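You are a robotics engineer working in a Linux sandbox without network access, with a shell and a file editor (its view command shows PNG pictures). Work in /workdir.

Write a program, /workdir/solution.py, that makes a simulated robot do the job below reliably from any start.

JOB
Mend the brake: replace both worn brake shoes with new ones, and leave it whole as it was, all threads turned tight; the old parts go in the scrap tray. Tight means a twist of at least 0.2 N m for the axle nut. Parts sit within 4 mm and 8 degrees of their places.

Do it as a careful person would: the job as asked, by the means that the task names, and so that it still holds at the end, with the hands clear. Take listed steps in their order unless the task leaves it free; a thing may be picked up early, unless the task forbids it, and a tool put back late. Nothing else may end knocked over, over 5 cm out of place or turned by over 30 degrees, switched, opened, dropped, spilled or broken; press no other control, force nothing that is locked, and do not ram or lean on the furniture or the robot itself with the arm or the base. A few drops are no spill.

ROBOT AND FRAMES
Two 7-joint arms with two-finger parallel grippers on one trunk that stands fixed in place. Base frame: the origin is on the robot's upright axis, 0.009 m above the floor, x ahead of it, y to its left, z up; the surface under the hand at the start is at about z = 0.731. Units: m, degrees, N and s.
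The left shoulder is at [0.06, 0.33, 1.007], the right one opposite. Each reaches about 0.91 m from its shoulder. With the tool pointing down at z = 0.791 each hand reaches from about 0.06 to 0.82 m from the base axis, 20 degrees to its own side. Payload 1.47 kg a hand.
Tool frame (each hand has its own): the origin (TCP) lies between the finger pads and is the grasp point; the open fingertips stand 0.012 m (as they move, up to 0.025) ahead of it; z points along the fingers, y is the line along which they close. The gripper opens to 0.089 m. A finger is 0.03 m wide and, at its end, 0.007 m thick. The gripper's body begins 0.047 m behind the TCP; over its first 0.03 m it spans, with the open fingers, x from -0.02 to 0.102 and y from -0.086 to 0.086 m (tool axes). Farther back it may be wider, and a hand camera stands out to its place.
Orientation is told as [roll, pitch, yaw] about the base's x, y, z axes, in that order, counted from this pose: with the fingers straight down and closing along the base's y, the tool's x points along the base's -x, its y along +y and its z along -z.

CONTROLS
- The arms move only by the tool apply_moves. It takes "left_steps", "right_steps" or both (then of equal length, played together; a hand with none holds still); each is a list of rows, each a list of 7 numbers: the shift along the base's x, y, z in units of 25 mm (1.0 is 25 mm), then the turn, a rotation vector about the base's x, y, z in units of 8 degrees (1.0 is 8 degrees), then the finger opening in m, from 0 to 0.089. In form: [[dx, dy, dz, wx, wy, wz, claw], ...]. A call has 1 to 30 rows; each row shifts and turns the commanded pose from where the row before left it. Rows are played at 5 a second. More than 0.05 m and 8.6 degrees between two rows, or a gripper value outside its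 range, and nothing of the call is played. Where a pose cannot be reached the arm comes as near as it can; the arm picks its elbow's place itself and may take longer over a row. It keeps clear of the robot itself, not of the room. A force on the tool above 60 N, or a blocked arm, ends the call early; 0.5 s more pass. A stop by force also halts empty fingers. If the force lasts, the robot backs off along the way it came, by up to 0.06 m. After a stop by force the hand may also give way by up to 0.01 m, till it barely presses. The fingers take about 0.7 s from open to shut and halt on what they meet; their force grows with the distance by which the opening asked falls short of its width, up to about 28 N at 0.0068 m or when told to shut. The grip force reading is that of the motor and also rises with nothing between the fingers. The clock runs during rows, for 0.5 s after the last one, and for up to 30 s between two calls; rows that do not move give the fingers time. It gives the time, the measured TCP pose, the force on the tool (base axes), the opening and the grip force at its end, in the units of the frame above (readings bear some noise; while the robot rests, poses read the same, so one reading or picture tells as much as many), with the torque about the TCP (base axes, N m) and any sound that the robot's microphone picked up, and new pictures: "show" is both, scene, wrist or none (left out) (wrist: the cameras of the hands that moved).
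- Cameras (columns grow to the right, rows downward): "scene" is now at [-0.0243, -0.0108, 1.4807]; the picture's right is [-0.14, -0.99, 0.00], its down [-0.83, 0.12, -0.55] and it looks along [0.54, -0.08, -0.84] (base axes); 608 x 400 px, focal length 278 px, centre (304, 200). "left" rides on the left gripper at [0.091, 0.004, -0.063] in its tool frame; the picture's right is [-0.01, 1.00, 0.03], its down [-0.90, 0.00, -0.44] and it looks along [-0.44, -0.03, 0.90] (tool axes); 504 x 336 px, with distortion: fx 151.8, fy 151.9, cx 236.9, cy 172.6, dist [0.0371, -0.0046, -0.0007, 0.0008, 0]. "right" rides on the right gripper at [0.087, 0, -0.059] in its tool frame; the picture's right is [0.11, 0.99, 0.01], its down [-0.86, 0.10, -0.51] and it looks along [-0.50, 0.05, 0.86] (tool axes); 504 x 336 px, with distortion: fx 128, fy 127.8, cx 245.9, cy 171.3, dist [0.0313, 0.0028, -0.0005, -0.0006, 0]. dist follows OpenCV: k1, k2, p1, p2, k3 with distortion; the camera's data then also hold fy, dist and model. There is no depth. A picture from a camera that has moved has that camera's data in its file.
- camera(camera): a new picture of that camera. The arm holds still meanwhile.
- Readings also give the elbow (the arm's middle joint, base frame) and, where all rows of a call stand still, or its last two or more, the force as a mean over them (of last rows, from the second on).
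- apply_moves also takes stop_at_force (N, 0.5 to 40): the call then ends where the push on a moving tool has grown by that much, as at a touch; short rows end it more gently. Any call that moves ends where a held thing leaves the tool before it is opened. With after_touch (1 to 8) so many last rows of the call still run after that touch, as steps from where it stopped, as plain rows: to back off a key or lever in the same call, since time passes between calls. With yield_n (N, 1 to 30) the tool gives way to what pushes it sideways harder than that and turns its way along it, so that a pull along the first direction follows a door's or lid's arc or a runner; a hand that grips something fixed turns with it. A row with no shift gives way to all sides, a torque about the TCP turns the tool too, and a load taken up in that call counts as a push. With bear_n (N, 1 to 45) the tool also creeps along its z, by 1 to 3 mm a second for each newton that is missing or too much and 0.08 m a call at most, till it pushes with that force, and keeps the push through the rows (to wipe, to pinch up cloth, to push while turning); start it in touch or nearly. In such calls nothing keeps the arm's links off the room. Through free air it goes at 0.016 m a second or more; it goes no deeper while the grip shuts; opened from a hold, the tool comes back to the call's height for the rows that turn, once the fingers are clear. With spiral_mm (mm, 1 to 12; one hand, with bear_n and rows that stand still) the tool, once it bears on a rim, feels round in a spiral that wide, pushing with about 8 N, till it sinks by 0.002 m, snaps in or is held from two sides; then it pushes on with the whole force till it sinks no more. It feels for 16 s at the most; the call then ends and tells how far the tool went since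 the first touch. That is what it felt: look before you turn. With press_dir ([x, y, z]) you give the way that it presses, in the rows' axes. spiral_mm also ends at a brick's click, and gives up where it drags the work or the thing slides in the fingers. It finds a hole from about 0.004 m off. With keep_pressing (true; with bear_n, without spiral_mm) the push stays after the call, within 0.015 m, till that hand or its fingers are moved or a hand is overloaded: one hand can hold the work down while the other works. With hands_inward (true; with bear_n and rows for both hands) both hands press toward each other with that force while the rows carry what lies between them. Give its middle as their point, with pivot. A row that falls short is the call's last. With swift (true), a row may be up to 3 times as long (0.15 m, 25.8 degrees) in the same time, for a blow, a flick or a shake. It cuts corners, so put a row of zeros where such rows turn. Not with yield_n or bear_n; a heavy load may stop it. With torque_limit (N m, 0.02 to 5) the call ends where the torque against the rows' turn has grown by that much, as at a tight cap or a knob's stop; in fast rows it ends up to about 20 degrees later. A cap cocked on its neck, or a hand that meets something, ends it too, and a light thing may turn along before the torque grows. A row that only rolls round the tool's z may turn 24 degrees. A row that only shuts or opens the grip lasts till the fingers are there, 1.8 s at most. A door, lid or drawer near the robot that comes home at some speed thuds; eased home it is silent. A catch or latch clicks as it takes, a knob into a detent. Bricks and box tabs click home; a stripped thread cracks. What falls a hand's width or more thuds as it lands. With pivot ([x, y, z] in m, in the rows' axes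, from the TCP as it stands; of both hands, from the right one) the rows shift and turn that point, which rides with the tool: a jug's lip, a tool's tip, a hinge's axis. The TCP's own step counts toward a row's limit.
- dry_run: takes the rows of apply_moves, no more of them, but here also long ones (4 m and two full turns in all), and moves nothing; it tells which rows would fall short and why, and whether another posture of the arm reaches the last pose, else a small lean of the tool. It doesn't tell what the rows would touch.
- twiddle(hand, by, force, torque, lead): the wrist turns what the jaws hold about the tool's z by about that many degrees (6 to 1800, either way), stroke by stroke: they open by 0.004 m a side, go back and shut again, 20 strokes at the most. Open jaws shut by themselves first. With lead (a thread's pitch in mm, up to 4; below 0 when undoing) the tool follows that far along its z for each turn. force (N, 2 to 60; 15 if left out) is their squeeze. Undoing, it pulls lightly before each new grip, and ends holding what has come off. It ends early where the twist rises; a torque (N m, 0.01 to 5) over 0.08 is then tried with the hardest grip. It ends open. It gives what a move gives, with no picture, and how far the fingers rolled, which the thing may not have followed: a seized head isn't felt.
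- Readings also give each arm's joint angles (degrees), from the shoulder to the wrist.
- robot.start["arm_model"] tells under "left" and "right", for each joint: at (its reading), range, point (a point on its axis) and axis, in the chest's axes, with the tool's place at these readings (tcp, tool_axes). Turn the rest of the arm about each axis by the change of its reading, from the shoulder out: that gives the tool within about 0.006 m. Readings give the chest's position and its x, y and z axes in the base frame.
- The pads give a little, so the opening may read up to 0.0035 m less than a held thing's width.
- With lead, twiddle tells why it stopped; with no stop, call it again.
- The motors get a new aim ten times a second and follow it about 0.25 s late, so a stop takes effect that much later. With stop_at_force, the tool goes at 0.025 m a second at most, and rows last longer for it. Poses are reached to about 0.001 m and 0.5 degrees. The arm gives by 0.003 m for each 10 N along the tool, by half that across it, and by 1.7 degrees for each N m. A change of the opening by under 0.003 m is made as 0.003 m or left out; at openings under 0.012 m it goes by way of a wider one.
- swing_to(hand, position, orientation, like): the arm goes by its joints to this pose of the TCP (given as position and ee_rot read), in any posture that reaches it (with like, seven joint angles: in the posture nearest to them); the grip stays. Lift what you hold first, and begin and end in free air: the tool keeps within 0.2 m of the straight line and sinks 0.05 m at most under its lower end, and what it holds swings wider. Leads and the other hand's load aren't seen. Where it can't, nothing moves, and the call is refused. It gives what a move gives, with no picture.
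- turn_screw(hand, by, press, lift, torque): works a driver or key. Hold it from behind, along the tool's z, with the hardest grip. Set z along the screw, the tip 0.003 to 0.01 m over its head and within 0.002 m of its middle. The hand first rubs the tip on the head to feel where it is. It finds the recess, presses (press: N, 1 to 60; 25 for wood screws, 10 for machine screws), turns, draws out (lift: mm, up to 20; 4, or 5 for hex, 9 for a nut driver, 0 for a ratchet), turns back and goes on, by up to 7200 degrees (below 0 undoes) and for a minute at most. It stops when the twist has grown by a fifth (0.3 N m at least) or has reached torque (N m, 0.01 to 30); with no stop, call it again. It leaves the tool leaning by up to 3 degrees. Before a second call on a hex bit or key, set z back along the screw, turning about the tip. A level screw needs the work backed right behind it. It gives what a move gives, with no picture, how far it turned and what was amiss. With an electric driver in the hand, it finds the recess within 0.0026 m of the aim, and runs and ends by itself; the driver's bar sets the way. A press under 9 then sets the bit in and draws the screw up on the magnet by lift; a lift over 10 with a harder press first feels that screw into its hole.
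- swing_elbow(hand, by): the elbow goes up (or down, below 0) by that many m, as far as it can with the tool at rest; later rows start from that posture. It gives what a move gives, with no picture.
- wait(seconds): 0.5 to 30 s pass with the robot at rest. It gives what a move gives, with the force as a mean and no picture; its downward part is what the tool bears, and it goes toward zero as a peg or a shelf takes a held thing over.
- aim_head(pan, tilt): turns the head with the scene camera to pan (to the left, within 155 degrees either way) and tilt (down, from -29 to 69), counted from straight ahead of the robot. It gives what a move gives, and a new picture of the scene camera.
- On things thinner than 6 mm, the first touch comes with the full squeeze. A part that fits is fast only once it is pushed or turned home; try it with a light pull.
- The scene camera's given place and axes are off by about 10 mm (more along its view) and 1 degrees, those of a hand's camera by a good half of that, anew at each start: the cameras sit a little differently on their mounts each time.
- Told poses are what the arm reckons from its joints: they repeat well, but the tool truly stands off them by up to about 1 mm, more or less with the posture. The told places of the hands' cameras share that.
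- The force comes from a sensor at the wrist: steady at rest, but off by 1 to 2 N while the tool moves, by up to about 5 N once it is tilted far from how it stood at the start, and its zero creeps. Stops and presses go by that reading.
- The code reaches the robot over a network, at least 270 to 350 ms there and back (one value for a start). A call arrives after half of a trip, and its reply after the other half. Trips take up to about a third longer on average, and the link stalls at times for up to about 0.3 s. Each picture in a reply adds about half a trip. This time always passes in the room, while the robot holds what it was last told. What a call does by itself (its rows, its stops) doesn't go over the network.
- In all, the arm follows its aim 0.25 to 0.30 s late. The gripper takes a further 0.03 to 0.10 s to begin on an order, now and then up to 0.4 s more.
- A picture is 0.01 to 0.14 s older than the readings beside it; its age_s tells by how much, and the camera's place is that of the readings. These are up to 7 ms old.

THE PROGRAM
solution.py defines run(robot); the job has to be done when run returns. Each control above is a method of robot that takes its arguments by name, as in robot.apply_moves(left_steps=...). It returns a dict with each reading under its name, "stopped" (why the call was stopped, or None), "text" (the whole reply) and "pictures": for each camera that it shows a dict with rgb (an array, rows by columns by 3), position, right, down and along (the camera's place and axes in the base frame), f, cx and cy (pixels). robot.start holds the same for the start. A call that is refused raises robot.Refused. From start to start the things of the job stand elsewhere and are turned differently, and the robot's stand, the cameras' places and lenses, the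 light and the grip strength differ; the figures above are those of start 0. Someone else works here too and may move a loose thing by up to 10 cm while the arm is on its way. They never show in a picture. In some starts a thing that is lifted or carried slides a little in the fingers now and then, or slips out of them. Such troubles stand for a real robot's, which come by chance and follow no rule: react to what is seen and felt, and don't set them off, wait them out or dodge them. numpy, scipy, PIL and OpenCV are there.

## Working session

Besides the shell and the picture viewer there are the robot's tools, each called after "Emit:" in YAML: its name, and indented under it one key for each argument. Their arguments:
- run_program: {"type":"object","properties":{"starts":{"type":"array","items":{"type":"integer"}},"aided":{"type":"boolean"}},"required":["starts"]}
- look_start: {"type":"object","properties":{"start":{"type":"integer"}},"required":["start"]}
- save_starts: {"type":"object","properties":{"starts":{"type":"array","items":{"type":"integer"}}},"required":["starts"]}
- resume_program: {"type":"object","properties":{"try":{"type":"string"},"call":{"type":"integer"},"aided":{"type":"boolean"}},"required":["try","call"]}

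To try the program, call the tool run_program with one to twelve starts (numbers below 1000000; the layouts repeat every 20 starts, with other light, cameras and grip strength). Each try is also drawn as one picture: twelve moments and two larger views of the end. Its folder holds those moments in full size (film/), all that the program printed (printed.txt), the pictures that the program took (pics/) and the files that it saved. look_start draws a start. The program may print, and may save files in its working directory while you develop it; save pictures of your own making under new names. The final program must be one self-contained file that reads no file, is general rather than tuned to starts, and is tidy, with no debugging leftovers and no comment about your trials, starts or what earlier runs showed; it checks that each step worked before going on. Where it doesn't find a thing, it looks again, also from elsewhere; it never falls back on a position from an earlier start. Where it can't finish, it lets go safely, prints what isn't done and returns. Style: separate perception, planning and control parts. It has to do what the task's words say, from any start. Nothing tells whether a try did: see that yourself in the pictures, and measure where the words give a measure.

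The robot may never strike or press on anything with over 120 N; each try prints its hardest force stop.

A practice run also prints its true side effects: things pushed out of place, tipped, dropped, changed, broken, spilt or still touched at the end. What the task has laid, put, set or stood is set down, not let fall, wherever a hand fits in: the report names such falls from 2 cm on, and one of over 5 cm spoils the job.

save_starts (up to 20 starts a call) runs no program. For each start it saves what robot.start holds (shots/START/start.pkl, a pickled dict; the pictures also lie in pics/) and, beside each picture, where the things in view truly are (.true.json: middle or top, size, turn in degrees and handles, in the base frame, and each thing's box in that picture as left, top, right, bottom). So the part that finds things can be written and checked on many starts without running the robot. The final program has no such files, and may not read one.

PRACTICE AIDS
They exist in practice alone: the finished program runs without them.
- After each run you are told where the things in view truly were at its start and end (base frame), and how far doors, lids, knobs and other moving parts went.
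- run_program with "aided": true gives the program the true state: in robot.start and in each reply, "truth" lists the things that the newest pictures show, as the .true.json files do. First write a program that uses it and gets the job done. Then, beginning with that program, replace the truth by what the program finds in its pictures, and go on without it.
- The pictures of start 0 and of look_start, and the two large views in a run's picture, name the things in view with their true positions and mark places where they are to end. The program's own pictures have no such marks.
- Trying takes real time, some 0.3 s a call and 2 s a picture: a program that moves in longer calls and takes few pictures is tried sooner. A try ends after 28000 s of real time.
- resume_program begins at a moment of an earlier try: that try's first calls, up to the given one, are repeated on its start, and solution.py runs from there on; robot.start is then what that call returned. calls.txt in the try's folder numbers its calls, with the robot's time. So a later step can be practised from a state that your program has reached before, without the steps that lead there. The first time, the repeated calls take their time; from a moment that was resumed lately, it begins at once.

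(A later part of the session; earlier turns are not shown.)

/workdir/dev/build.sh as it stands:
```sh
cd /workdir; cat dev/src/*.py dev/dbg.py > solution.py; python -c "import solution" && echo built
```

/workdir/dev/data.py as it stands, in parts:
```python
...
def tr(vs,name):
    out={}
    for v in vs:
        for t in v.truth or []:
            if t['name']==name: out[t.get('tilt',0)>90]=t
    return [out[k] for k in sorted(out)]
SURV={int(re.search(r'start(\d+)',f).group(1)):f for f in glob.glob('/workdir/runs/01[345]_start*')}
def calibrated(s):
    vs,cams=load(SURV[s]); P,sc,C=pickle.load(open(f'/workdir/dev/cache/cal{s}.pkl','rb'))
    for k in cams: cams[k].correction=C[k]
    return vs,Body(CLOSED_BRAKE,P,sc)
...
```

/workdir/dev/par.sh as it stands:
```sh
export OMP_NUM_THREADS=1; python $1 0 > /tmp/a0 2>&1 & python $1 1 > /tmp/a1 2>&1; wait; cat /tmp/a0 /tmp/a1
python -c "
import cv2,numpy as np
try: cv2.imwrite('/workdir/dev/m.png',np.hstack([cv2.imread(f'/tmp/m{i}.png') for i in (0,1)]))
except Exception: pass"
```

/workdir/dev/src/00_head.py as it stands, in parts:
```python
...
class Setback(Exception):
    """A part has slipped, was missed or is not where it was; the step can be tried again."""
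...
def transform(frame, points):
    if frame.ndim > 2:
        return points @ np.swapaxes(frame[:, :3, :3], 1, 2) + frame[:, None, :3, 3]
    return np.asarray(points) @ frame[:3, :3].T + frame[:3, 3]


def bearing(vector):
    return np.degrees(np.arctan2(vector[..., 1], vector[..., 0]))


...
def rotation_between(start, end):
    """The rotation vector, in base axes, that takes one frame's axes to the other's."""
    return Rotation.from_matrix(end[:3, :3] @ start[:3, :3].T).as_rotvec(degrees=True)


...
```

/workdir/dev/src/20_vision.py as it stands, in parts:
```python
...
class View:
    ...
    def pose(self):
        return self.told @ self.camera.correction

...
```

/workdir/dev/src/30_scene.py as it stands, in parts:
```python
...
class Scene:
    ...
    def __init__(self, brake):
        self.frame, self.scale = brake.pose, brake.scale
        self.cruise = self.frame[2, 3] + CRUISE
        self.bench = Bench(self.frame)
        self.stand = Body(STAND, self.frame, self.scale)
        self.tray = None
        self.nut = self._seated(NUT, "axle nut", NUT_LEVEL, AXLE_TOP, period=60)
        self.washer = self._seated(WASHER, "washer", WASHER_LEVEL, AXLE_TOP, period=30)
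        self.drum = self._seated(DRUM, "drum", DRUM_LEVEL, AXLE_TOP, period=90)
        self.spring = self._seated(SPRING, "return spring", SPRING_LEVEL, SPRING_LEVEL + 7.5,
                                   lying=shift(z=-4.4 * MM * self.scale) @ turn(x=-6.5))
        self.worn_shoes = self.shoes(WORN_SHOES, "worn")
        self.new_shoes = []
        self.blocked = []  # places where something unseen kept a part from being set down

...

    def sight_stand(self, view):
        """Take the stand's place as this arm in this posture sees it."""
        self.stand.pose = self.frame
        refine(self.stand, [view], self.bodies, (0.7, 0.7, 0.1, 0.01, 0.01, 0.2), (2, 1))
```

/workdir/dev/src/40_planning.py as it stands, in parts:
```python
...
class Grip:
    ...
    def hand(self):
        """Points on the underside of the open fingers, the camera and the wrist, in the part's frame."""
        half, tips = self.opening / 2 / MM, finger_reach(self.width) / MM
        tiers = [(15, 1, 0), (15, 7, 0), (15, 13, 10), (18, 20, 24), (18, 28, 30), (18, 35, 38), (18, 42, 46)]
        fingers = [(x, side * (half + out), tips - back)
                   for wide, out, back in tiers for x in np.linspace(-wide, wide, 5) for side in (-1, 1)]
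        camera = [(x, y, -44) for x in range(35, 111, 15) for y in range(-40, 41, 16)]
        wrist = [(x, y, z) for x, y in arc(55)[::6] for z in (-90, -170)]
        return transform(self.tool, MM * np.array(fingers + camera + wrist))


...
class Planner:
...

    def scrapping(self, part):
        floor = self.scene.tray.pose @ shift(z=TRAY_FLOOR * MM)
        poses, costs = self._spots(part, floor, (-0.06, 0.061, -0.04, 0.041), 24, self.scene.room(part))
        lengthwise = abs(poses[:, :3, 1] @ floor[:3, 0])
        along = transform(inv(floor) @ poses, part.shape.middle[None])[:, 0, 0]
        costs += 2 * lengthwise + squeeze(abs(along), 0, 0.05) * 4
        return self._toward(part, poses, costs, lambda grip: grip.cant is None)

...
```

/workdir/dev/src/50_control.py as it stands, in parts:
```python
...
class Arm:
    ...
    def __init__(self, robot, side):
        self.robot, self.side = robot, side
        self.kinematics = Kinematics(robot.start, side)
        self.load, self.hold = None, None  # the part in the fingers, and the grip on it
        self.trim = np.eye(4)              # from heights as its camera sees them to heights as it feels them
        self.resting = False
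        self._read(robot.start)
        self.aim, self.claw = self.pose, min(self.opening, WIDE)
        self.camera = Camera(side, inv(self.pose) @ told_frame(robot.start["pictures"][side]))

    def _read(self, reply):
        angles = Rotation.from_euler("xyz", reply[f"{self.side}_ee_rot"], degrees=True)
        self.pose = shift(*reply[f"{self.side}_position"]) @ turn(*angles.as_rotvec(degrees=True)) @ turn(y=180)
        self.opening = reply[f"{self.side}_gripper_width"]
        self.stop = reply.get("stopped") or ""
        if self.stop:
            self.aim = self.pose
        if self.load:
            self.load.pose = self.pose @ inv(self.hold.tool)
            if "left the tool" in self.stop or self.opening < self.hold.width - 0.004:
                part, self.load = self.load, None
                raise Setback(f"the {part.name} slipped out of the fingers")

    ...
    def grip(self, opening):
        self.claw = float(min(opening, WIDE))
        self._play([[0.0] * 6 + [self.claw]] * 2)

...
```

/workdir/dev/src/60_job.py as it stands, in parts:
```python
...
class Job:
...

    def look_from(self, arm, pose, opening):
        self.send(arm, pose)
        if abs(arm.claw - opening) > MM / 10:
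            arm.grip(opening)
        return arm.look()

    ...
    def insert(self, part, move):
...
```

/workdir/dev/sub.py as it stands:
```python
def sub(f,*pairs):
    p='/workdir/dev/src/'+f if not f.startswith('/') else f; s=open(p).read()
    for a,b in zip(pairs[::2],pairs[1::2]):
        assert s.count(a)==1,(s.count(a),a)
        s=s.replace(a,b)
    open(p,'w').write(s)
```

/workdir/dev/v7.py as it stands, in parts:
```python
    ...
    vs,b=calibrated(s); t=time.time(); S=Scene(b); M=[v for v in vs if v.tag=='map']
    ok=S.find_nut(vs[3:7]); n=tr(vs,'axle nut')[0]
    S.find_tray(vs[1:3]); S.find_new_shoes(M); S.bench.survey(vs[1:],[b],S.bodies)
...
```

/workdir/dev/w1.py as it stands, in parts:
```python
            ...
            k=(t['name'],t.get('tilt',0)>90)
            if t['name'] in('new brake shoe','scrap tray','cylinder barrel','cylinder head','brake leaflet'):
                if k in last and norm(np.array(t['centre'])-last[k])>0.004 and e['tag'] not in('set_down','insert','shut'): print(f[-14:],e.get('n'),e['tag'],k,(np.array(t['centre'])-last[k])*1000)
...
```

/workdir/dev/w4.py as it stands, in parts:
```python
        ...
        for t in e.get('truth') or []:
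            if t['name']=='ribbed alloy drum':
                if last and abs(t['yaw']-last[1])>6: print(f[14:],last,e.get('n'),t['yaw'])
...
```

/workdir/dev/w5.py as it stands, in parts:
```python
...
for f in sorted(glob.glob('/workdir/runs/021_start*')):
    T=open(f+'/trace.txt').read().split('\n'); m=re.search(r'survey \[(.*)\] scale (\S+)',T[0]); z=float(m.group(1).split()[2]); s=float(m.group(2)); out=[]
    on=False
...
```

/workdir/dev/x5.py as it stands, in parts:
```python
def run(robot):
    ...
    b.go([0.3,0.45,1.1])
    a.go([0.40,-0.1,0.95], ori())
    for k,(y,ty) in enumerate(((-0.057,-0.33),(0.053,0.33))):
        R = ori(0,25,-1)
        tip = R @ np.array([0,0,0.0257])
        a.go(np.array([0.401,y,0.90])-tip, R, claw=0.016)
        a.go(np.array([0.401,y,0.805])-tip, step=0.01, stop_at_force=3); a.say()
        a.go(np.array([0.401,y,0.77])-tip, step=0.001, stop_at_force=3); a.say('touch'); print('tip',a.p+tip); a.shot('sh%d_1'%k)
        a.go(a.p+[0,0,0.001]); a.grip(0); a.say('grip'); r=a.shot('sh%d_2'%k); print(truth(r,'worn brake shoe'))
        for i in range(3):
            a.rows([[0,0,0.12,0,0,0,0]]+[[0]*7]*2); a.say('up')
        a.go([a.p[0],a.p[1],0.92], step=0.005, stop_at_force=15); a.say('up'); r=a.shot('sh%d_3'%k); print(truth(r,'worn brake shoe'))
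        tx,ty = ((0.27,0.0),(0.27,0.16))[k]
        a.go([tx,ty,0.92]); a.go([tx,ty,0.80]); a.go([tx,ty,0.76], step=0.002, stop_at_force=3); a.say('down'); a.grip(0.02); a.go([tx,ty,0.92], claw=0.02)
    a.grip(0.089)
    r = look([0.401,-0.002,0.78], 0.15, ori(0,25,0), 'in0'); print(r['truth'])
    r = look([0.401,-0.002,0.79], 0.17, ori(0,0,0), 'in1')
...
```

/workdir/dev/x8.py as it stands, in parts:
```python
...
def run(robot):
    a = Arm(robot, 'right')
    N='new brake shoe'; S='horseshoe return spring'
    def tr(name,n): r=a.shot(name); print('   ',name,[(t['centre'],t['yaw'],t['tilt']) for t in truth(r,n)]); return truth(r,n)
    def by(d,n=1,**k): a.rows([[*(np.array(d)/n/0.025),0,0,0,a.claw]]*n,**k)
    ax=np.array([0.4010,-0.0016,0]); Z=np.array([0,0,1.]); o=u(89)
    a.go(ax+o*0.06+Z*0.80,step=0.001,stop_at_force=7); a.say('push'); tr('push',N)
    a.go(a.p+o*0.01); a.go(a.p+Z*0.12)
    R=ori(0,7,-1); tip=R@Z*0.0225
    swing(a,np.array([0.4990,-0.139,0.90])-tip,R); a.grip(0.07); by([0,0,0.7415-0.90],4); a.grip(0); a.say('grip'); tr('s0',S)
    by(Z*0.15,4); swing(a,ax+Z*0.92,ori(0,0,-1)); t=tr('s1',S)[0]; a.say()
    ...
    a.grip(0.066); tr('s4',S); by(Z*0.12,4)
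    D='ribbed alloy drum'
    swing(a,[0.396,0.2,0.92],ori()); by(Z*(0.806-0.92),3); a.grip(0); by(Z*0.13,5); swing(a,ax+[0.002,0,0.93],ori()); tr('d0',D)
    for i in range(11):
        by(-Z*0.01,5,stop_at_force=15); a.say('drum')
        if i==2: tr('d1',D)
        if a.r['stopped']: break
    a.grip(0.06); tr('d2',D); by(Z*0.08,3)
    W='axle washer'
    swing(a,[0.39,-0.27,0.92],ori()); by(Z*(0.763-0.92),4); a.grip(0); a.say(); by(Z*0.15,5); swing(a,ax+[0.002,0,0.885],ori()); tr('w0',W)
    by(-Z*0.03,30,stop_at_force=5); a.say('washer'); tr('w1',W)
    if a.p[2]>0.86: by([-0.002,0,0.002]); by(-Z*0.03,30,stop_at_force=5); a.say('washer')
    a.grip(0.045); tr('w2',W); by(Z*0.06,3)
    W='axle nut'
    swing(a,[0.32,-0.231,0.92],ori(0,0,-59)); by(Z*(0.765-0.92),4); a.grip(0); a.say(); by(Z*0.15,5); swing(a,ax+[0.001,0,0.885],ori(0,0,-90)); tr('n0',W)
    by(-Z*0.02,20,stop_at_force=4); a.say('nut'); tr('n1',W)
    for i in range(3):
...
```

```bash
cd /workdir/dev && python - <<'E'
from sub import sub
sub('40_planning.py','''        tiers = [(15, 1, 0), (15, 7, 0), (15, 13, 10), (18, 20, 24), (18, 28, 30), (18, 35, 38), (18, 42, 46)]
        fingers = [(x, side * (half + out), tips - back)
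                   for wide, out, back in tiers for x in np.linspace(-wide, wide, 5) for side in (-1, 1)]
''','''        profile = [(1, 0), (7, 0), (13, 10), (20, 24), (28, 30), (35, 38), (42, 46), (48, 52)]
        fingers = [(x * (15 if back < 20 else 18), side * (half + out), tips - back)
                   for out, back in profile for x in np.linspace(-1, 1, 5) for side in (-1, 1)]
''')
E
cat > dbg.py <<'E'


# ---------------- practice logging ----------------
import pickle, traceback, time as _time
np.set_printoptions(precision=1,suppress=True,linewidth=200)
LOG=[]; STATE={'n':0,'truth':[], 't':0,'ag':0}; TRACE=[]
TRUE={'axle nut':'axle nut','washer':'axle washer','drum':'ribbed alloy drum','return spring':'horseshoe return spring','worn':'worn brake shoe','new':'new brake shoe'}
def say(*a):
    TRACE.append(' '.join(map(str,('[%d %.0fs]'%(STATE['n'],STATE['t']),*a))))
    if a[0] in('SETBACK','DROP'): _print(TRACE[-1])
_print=print
def print(*a):
    say('PRINT',*a)
    if not str(a[0]).startswith('Trying'): _print(str(a[0])[:1500 if 'Traceback' in str(a[0]) else 90 if 'Stopped' in str(a[0]) else 9])
class Spy:
    def __init__(s,r): s.r=r; s.start=r.start; s.Refused=r.Refused
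    def __getattr__(s,k):
        def f(**kw):
            STATE['n']+=1
            try: r=getattr(s.r,k)(**kw)
            except s.Refused as e: say('   REFUSED',k,str(e)[:100]); raise
            STATE['t']=r.get('time_s',STATE['t'])
            for name,p in (r.get('pictures') or {}).items():
                STATE['truth']=r.get('truth') or []; job=STATE['job']; arm={a.side:a for a in job.arms}.get(name)
                sc=job.scene
                LOG.append(dict(tag='/'.join([x.name for x in traceback.extract_stack() if x.name not in('f','g','<lambda>','run','look','look_from','<listcomp>')][-2:]),n=STATE['n'],cam=name,pic=p,opening=arm and arm.opening,bracket=arm and arm.camera.bracket,truth=r.get('truth'),
                    load=arm and arm.load and arm.load.name,parts=sc and {q.name:q.pose for q in sc.parts},sides=sc and {q.name:q.side for q in sc.parts},tray=sc and sc.tray and (sc.tray.pose,sc.tray.scale)))
            if r.get('stopped') or k=='twiddle':
                side=kw.get('hand') or ('left' if 'left_steps' in kw else 'right')
                say('  ',k,side[0],'STOP',(r.get('stopped') or '').replace('the force on the tool changed by as much as was asked','touch')[:150],np.array(r[side+'_position'])*1000,r[side+'_force'],r[side+'_gripper_width'],(r[side+'_ee_rot'],r[side+'_torque']) if k=='twiddle' else '')
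            for line in r.get('text','').split('\n'):
                if 'heard' in line or 'sound' in line: say('   SOUND',line[:150])
            if r.get('stops so far')!=STATE.get('stops') and r.get('stops so far'): STATE['stops']=r.get('stops so far'); say('   STOPS',STATE['stops'])
            return r
        return f
def off(part):
    ts=[t for t in STATE['truth'] if t['name']==(TRUE.get(part.name) or TRUE[part.name.split()[0]])]
    c=transform(part.placing,{'washer':(0,0,2.5),'axle nut':(0,0,5.5),'drum':(0,0,31.2),'return spring':(0,-4.7,8)}.get(part.name) or (part.side*(32 if 'new' in part.name else 30.7),0,12))
    if not ts: return ''
    t=min(ts,key=lambda t:norm(c-t['centre'])); return 'err %s yaw %.0f/%s tilt %.0f/%s'%((c-t['centre'])*1000,bearing(part.pose[:3,0]),t.get('yaw'),np.degrees(np.arccos(np.clip(part.pose[2,2],-1,1))),t.get('tilt'))
def trace(cls,name,show):
    f=getattr(cls,name)
    def g(*a,**k):
        before=a[1].pose if len(a)>1 and isinstance(a[1],Part) else None
        t=_time.process_time(); r=f(*a,**k); s=show(a,r,before)
        if s: say(name,s,'(%.1fs)'%(_time.process_time()-t))
        return r
    setattr(cls,name,g)
_bf=best_fit
def best_fit(*a,**k):
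    r=_bf(*a,**k); STATE['ag']=r[0]; STATE.setdefault('ags',[]).append((getattr(a[0],'name','tray' if a[0].shape is TRAY else '')[:6],round(float(r[0]),2))); return r
def ags(): return STATE.pop('ags',[])
def moved(a,r,b): return '%s %s ag %s moved %s %s %s'%(a[1].name,r,sorted([x[1] for x in ags()])[-2:],(a[1].middle-replace(a[1],pose=b).middle)*1000,rotation_between(b,a[1].pose),off(a[1]))
for n in ('confirm','follow','locate'): trace(Scene,n,moved)
trace(Scene,'missing',lambda a,r,b:'%s %s'%('GONE %s'%[getattr(x,'name','tray') for x in r] if r else '',ags()))
trace(Scene,'sight_stand',lambda a,r,b:'%s'%((a[0].stand.pose-a[0].frame)[:3,3]*1000))
for n in ('parking','scrapping','fitting'): trace(Planner,n,lambda a,r,b:'== %s %s cost %.1f %s %s'%(a[1].name,r.arm.side,r.cost,'STOPOVER'*r.stopover,(r.goal@r.grip.tool)[:3,3]*1000))
trace(Job,'survey',lambda a,r,b:'%s scale %.3f trims %s %s'%(a[0].scene.frame[:3,3]*1000,a[0].scene.scale,np.array([x.trim[2,3]*1000 for x in a[0].arms]),len(ags())))
_init=Job.__init__
def _i(s,r): STATE['job']=s; _init(s,r)
Job.__init__=_i
_si=Setback.__init__
Setback.__init__=lambda s,*a:(say('SETBACK',*a),_si(s,*a))[1]
_run=run
def run(robot):
    try: _run(Spy(robot))
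    except Exception: print(traceback.format_exc())
    finally:
        job=STATE['job']; sc=job.scene
        LOG.append(dict(corr={a.side:a.camera.correction for a in job.arms},frame=sc and sc.frame,scale=sc and sc.scale,bench=sc and (sc.bench.top,sc.bench.heights),start={k:v for k,v in robot.start.items() if k!='pictures'}))
        pickle.dump(LOG,open('log.pkl','wb')); open('trace.txt','w').write('\n'.join(TRACE)+'\n')
E
python - <<'E'
import sys; sys.path.insert(0,'/workdir/dev')
from sub import sub
sub('/workdir/dev/data.py',"""    for v in vs:
        if not v.e.get('parts'): continue
        for p in sc.parts: p.pose=v.e['parts'].get(p.name,p.pose)
""","""    if last.get('bench'): sc.bench.top,sc.bench.heights=last['bench']
    sc.start=last.get('start')
    for v in vs:
        if not v.e.get('parts'): continue
        for p in sc.parts:
            p.pose=v.e['parts'].get(p.name,p.pose)
            if p.shape in WORN_SHOES and v.e.get('sides'): p.shape=WORN_SHOES[v.e['sides'][p.name]<0]
""")
E
bash par.sh v7.py | cut -c1-200 | head -8; bash build.sh; df -h /workdir | tail -1; du -sh /workdir/runs
```

```text
0 axle n:r0.2 washer:l0.2 drum:r0.5 return:r0.9 worn l:l1.4/ worn r:r1.3/ new ri:r4.1* new ri:l0.3 shut:l new le:l0.3 shut:l return:r0.2 drum:r0.0 washer:l0.0 axle n:r0.1 9.5s
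2 axle n:l0.2 washer:l0.2 drum:l0.4 return:r0.8 worn l:l1.3/ worn r:l1.3/ new ri:r1.5* new ri:r0.3 shut:l new le:l0.7 shut:l return:r0.3 drum:l0.0 washer:l0.1 axle n:l0.1 7.9s
4 axle n:r0.2 washer:l0.2 drum:l0.8 return:l0.8 worn l:l1.2/ worn r:l1.2/ new ri:l0.3 shut:l new le:r1.3* new le:l0.3 shut:l return:l0.2 drum:l0.0 washer:l0.0 axle n:r0.1 8.1s
6 axle n:l0.2 washer:r0.3 drum:r1.8 return:l1.1 worn l:l1.3/ worn r:l1.2/ new ri:r0.4 shut:l new le:l0.5 shut:l return:l0.7 drum:r0.0 washer:r0.1 axle n:l0.1 7.6s
8 axle n:l0.2 washer:l0.2 drum:l1.4 return:l1.0 worn l:l1.4/ worn r:l1.5/ new ri:r3.7* new ri:r1.6 shut:r new le:r1.5* new le:l0.4 shut:l return:l0.2 drum:l0.0 washer:l0.0 axle n:l0.1 9.6s
10 axle n:l0.2 washer:r0.2 drum:l1.4 return:l0.6 worn l:l1.1/ worn r:l1.1/ new ri:r0.4 shut:r new le:r1.3* new le:l0.4 shut:l return:l0.3 drum:l0.0 washer:r0.1 axle n:l0.1 8.9s
12 axle n:l0.2 washer:l0.2 drum:l0.2 return:r0.6 worn l:l1.4/ worn r:l1.4/ new ri:r0.5 shut:l new le:l0.5 shut:l return:r0.2 drum:l0.0 washer:l0.1 axle n:l0.1 6.7s
14 axle n:r0.2 washer:l0.2 drum:l1.3 return:r1.0 worn l:l1.3/ worn r:l1.4/ new ri:r1.0 shut:l new le:l0.3 shut:l return:r0.2 drum:l0.0 washer:l0.0 axle n:r0.1 6.3s
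built
/dev/vda        252G  2.9G   79G   4% /
1.4G	/workdir/runs
```

Emit:
run_program:
  starts: [1,2,4,6,9,13]
  aided: true

```text
start 1: the program ran to its end; ended at 1083 s after 352 calls; force stops 0; side effects: none; picture: runs/025_start1/film.png
truly, at the start (base frame, m): new brake shoe middle [0.562, -0.285, 0.756], turned -84.0 degrees; new brake shoe middle [0.393, -0.12, 0.756], turned -82.0 degrees; ribbed alloy drum middle [0.508, -0.027, 0.81], turned -95.0 degrees; axle washer middle [0.508, -0.027, 0.844], turned -95.0 degrees; axle nut middle [0.508, -0.027, 0.854], turned 36.0 degrees; scrap top [0.519, 0.182, 0.748], turned -109.0 degrees; scrap tray middle [0.519, 0.182, 0.759], turned -109.0 degrees; cylinder barrel middle [0.379, -0.347, 0.784], turned -92.0 degrees
truly, at the end (base frame, m): ribbed alloy drum middle [0.508, -0.026, 0.81], turned -95.0 degrees; axle washer middle [0.509, -0.027, 0.844], turned 55.0 degrees; axle nut middle [0.508, -0.027, 0.852], turned 62.0 degrees; worn brake shoe middle [0.537, 0.228, 0.76], turned -107.0 degrees; worn brake shoe middle [0.5, 0.132, 0.76], turned 70.0 degrees; scrap top [0.519, 0.182, 0.748], turned -109.0 degrees; head washer middle [0.326, -0.509, 0.776], turned -95.0 degrees; head washer middle [0.321, -0.557, 0.776], turned -95.0 degrees; head washer middle [0.317, -0.604, 0.776], turned -95.0 degrees; spark plug middle [0.367, -0.609, 0.787], turned -95.0 degrees; cylinder barrel middle [0.379, -0.347, 0.784], turned -92.0 degrees; cylinder head middle [0.504, -0.462, 0.766], turned -115.0 degrees; reed valve middle [0.358, -0.705, 0.766], turned -95.0 degrees
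The brake

start 2: the program ran to its end; ended at 1284 s after 395 calls; force stops 0; side effects: none; picture: runs/025_start2/film.png
truly, at the start (base frame, m): new brake shoe middle [0.482, -0.306, 0.752], turned -54.0 degrees; new brake shoe middle [0.454, -0.206, 0.752], turned -88.0 degrees; ribbed alloy drum middle [0.433, -0.068, 0.805], turned -90.0 degrees; axle washer middle [0.433, -0.068, 0.838], turned -90.0 degrees; axle nut middle [0.433, -0.068, 0.848], turned -51.0 degrees; scrap top [0.424, 0.139, 0.744], turned -98.0 degrees; scrap tray middle [0.424, 0.139, 0.754], turned -98.0 degrees; cylinder barrel middle [0.285, -0.468, 0.78], turned -78.0 degrees; brake leaflet middle [0.69, -0.141, 0.864], turned -100.0 degrees; cylinder head middle [0.54, -0.471, 0.762], turned -67.0 degrees; dowel pin middle [0.347, -0.565, 0.764], turned -90.0 degrees; head washer middle [0.297, -0.565, 0.772], turned -90.0 degrees
truly, at the end (base frame, m): ribbed alloy drum middle [0.433, -0.068, 0.805], turned -90.0 degrees; axle washer middle [0.433, -0.067, 0.838], turned -90.0 degrees; axle nut middle [0.433, -0.068, 0.846], turned 44.0 degrees; worn brake shoe middle [0.432, 0.188, 0.756], turned -102.0 degrees; worn brake shoe middle [0.42, 0.088, 0.756], turned -102.0 degrees; scrap top [0.424, 0.139, 0.744], turned -98.0 degrees; cylinder barrel middle [0.285, -0.468, 0.78], turned -78.0 degrees; head washer middle [0.297, -0.565, 0.772], turned -90.0 degrees; head washer middle [0.297, -0.613, 0.772], turned -90.0 degrees; head washer middle [0.297, -0.661, 0.772], turned -90.0 degrees; spark plug middle [0.347, -0.661, 0.783], turned -90.0 degrees; cylinder head middle [0.54, -0.471, 0.762], turned -67.0 degrees; reed valve middle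 [0.347, -0.757, 0.762], turned -90.0 degrees
truly, parts that move: light switch rocker turns from -7 (shut) to 7 (open) degrees: 7 at the start, 7 to 7 on the way, 7 at the end
[216 688s] SETBACK the new right shoe is not where it was
The brake

start 4: the program ran to its end; ended at 1136 s after 386 calls; force stops 0; side effects: none; picture: runs/025_start4/film.png
truly, at the start (base frame, m): new brake shoe middle [0.457, -0.208, 0.752], turned 76.0 degrees; new brake shoe middle [0.603, -0.104, 0.752], turned -65.0 degrees; ribbed alloy drum middle [0.576, 0.042, 0.807], turned -94.0 degrees; axle washer middle [0.576, 0.042, 0.84], turned -94.0 degrees; axle nut middle [0.576, 0.042, 0.852], turned -80.0 degrees; scrap top [0.587, 0.241, 0.745], turned -91.0 degrees; cylinder barrel middle [0.454, -0.335, 0.783], turned -94.0 degrees; head washer middle [0.406, -0.444, 0.772], turned -94.0 degrees; dowel pin middle [0.456, -0.448, 0.765], turned -94.0 degrees; scrap tray middle [0.587, 0.241, 0.756], turned -91.0 degrees; cylinder head middle [0.652, -0.319, 0.763], turned -135.0 degrees; head washer middle [0.403, -0.492, 0.772], turned -94.0 degrees; dowel pin middle [0.452, -0.496, 0.765], turned -94.0 degrees; head washer middle [0.399, -0.54, 0.772], turned -94.0 degrees; spark plug middle [0.449, -0.544, 0.783], turned -94.0 degrees
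truly, at the end (base frame, m): ribbed alloy drum middle [0.576, 0.043, 0.807], turned -94.0 degrees; axle washer middle [0.576, 0.042, 0.84], turned -94.0 degrees; axle nut middle [0.576, 0.042, 0.848], turned 26.0 degrees; worn brake shoe middle [0.585, 0.193, 0.757], turned -96.0 degrees; worn brake shoe middle [0.588, 0.292, 0.757], turned 87.0 degrees; scrap top [0.587, 0.241, 0.745], turned -91.0 degrees; head washer middle [0.403, -0.492, 0.772], turned -94.0 degrees; head washer middle [0.399, -0.54, 0.772], turned -94.0 degrees; head washer middle [0.406, -0.444, 0.772], turned -94.0 degrees; spark plug middle [0.449, -0.544, 0.783], turned -94.0 degrees; dowel pin middle [0.456, -0.448, 0.765], turned -94.0 degrees; cylinder barrel middle [0.454, -0.335, 0.783], turned -94.0 degrees; reed valve middle [0.443, -0.639, 0.763], turned -94.0 degrees
The brake

start 6: the program ran to its end; ended at 1302 s after 412 calls; force stops 0; side effects: none; picture: runs/025_start6/film.png
truly, at the start (base frame, m): new brake shoe middle [0.547, -0.081, 0.761], turned 25.0 degrees; new brake shoe middle [0.429, 0.016, 0.761], turned -70.0 degrees; ribbed alloy drum middle [0.498, 0.147, 0.814], turned -79.0 degrees; axle washer middle [0.498, 0.147, 0.846], turned -79.0 degrees; axle nut middle [0.498, 0.147, 0.856], turned 37.0 degrees; scrap top [0.468, 0.346, 0.753], turned -94.0 degrees; scrap tray middle [0.468, 0.346, 0.763], turned -94.0 degrees; cylinder barrel middle [0.472, -0.208, 0.788], turned -62.0 degrees; head washer middle [0.462, -0.367, 0.781], turned -79.0 degrees
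truly, at the end (base frame, m): ribbed alloy drum middle [0.499, 0.147, 0.814], turned 12.0 degrees; axle washer middle [0.498, 0.147, 0.846], turned -79.0 degrees; axle nut middle [0.498, 0.147, 0.854], turned 66.0 degrees; worn brake shoe middle [0.471, 0.396, 0.765], turned -93.0 degrees; worn brake shoe middle [0.465, 0.296, 0.765], turned 87.0 degrees; scrap top [0.468, 0.346, 0.753], turned -94.0 degrees; head washer middle [0.481, -0.461, 0.781], turned -79.0 degrees; head washer middle [0.472, -0.414, 0.781], turned -79.0 degrees; head washer middle [0.462, -0.367, 0.781], turned -79.0 degrees; spark plug middle [0.53, -0.451, 0.792], turned -79.0 degrees; dowel pin middle [0.521, -0.404, 0.773], turned -79.0 degrees; scrap tray middle [0.468, 0.346, 0.763], turned -94.0 degrees; reed valve middle [0.549, -0.545, 0.771], turned -79.0 degrees
[289 796s] SETBACK the drum slipped out of the fingers
The brake

start 9: the program ran to its end; ended at 1066 s after 350 calls; force stops 0; side effects: none; picture: runs/025_start9/film.png
truly, at the start (base frame, m): new brake shoe middle [0.532, -0.266, 0.748], turned 76.0 degrees; new brake shoe middle [0.31, -0.119, 0.748], turned -65.0 degrees; ribbed alloy drum middle [0.401, -0.002, 0.8], turned -91.0 degrees; axle washer middle [0.401, -0.002, 0.833], turned -91.0 degrees; axle nut middle [0.401, -0.002, 0.842], turned 44.0 degrees; scrap top [0.396, 0.218, 0.741], turned -91.0 degrees; scrap tray middle [0.396, 0.218, 0.75], turned -91.0 degrees; brake leaflet middle [0.683, 0.045, 0.864], turned -81.0 degrees; cylinder barrel middle [0.275, -0.378, 0.777], turned -71.0 degrees
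truly, at the end (base frame, m): ribbed alloy drum middle [0.402, -0.002, 0.8], turned -91.0 degrees; axle washer middle [0.401, -0.002, 0.833], turned -30.0 degrees; axle nut middle [0.401, -0.002, 0.84], turned 125.0 degrees; worn brake shoe middle [0.395, 0.167, 0.752], turned -88.0 degrees; worn brake shoe middle [0.396, 0.267, 0.752], turned 90.0 degrees; scrap top [0.396, 0.218, 0.741], turned -91.0 degrees; head washer middle [0.26, -0.497, 0.769], turned -91.0 degrees; head washer middle [0.259, -0.545, 0.769], turned -91.0 degrees; cylinder barrel middle [0.275, -0.378, 0.777], turned -71.0 degrees; spark plug middle [0.309, -0.594, 0.78], turned -91.0 degrees; head washer middle [0.259, -0.593, 0.769], turned -91.0 degrees; reed valve middle [0.308, -0.69, 0.759], turned -91.0 degrees; cylinder head middle [0.512, -0.424, 0.759], turned -66.0 degrees
truly, parts that move: light switch rocker turns from -7 (shut) to 7 (open) degrees: 7 at the start, 7 to 7 on the way, 7 at the end
The brake

start 13: the program ran to its end; ended at 872 s after 310 calls; force stops 0; side effects: none; picture: runs/025_start13/film.png
truly, at the start (base frame, m): new brake shoe middle [0.438, -0.237, 0.754], turned 64.0 degrees; new brake shoe middle [0.605, -0.101, 0.754], turned -75.0 degrees; ribbed alloy drum middle [0.538, -0.002, 0.805], turned -82.0 degrees; axle washer middle [0.538, -0.002, 0.836], turned -82.0 degrees; axle nut middle [0.538, -0.002, 0.845], turned -98.0 degrees; scrap top [0.517, 0.199, 0.746], turned -73.0 degrees; scrap tray middle [0.517, 0.199, 0.756], turned -73.0 degrees; cylinder barrel middle [0.529, -0.363, 0.785], turned -112.0 degrees
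truly, at the end (base frame, m): new brake shoe middle [0.541, -0.031, 0.785], turned -82.0 degrees; new brake shoe middle [0.533, 0.027, 0.785], turned 98.0 degrees; horseshoe return spring middle [0.41, -0.092, 0.747], turned -82.0 degrees; ribbed alloy drum middle [0.61, -0.234, 0.772], turned -82.0 degrees; axle washer middle [0.41, 0.043, 0.745], turned -82.0 degrees; axle nut middle [0.593, -0.116, 0.748], turned -110.0 degrees; worn brake shoe middle [0.508, 0.237, 0.758], turned 111.0 degrees; worn brake shoe middle [0.533, 0.151, 0.758], turned -66.0 degrees; scrap top [0.517, 0.199, 0.746], turned -73.0 degrees; head washer middle [0.472, -0.513, 0.774], turned -82.0 degrees; head washer middle [0.478, -0.561, 0.774], turned -82.0 degrees; head washer middle [0.485, -0.608, 0.774], turned -82.0 degrees; dowel pin middle [0.521, -0.506, 0.767], turned -82.0 degrees; dowel pin middle [0.528, -0.554, 0.767], turned -82.0 degrees; cylinder barrel middle [0.529, -0.363, 0.785], turned -112.0 degrees; spark plug middle [0.534, -0.602, 0.785], turned -82.0 degrees
Stopped: no hand has the reach and the room to move the return spring. Not done: fit the s
```

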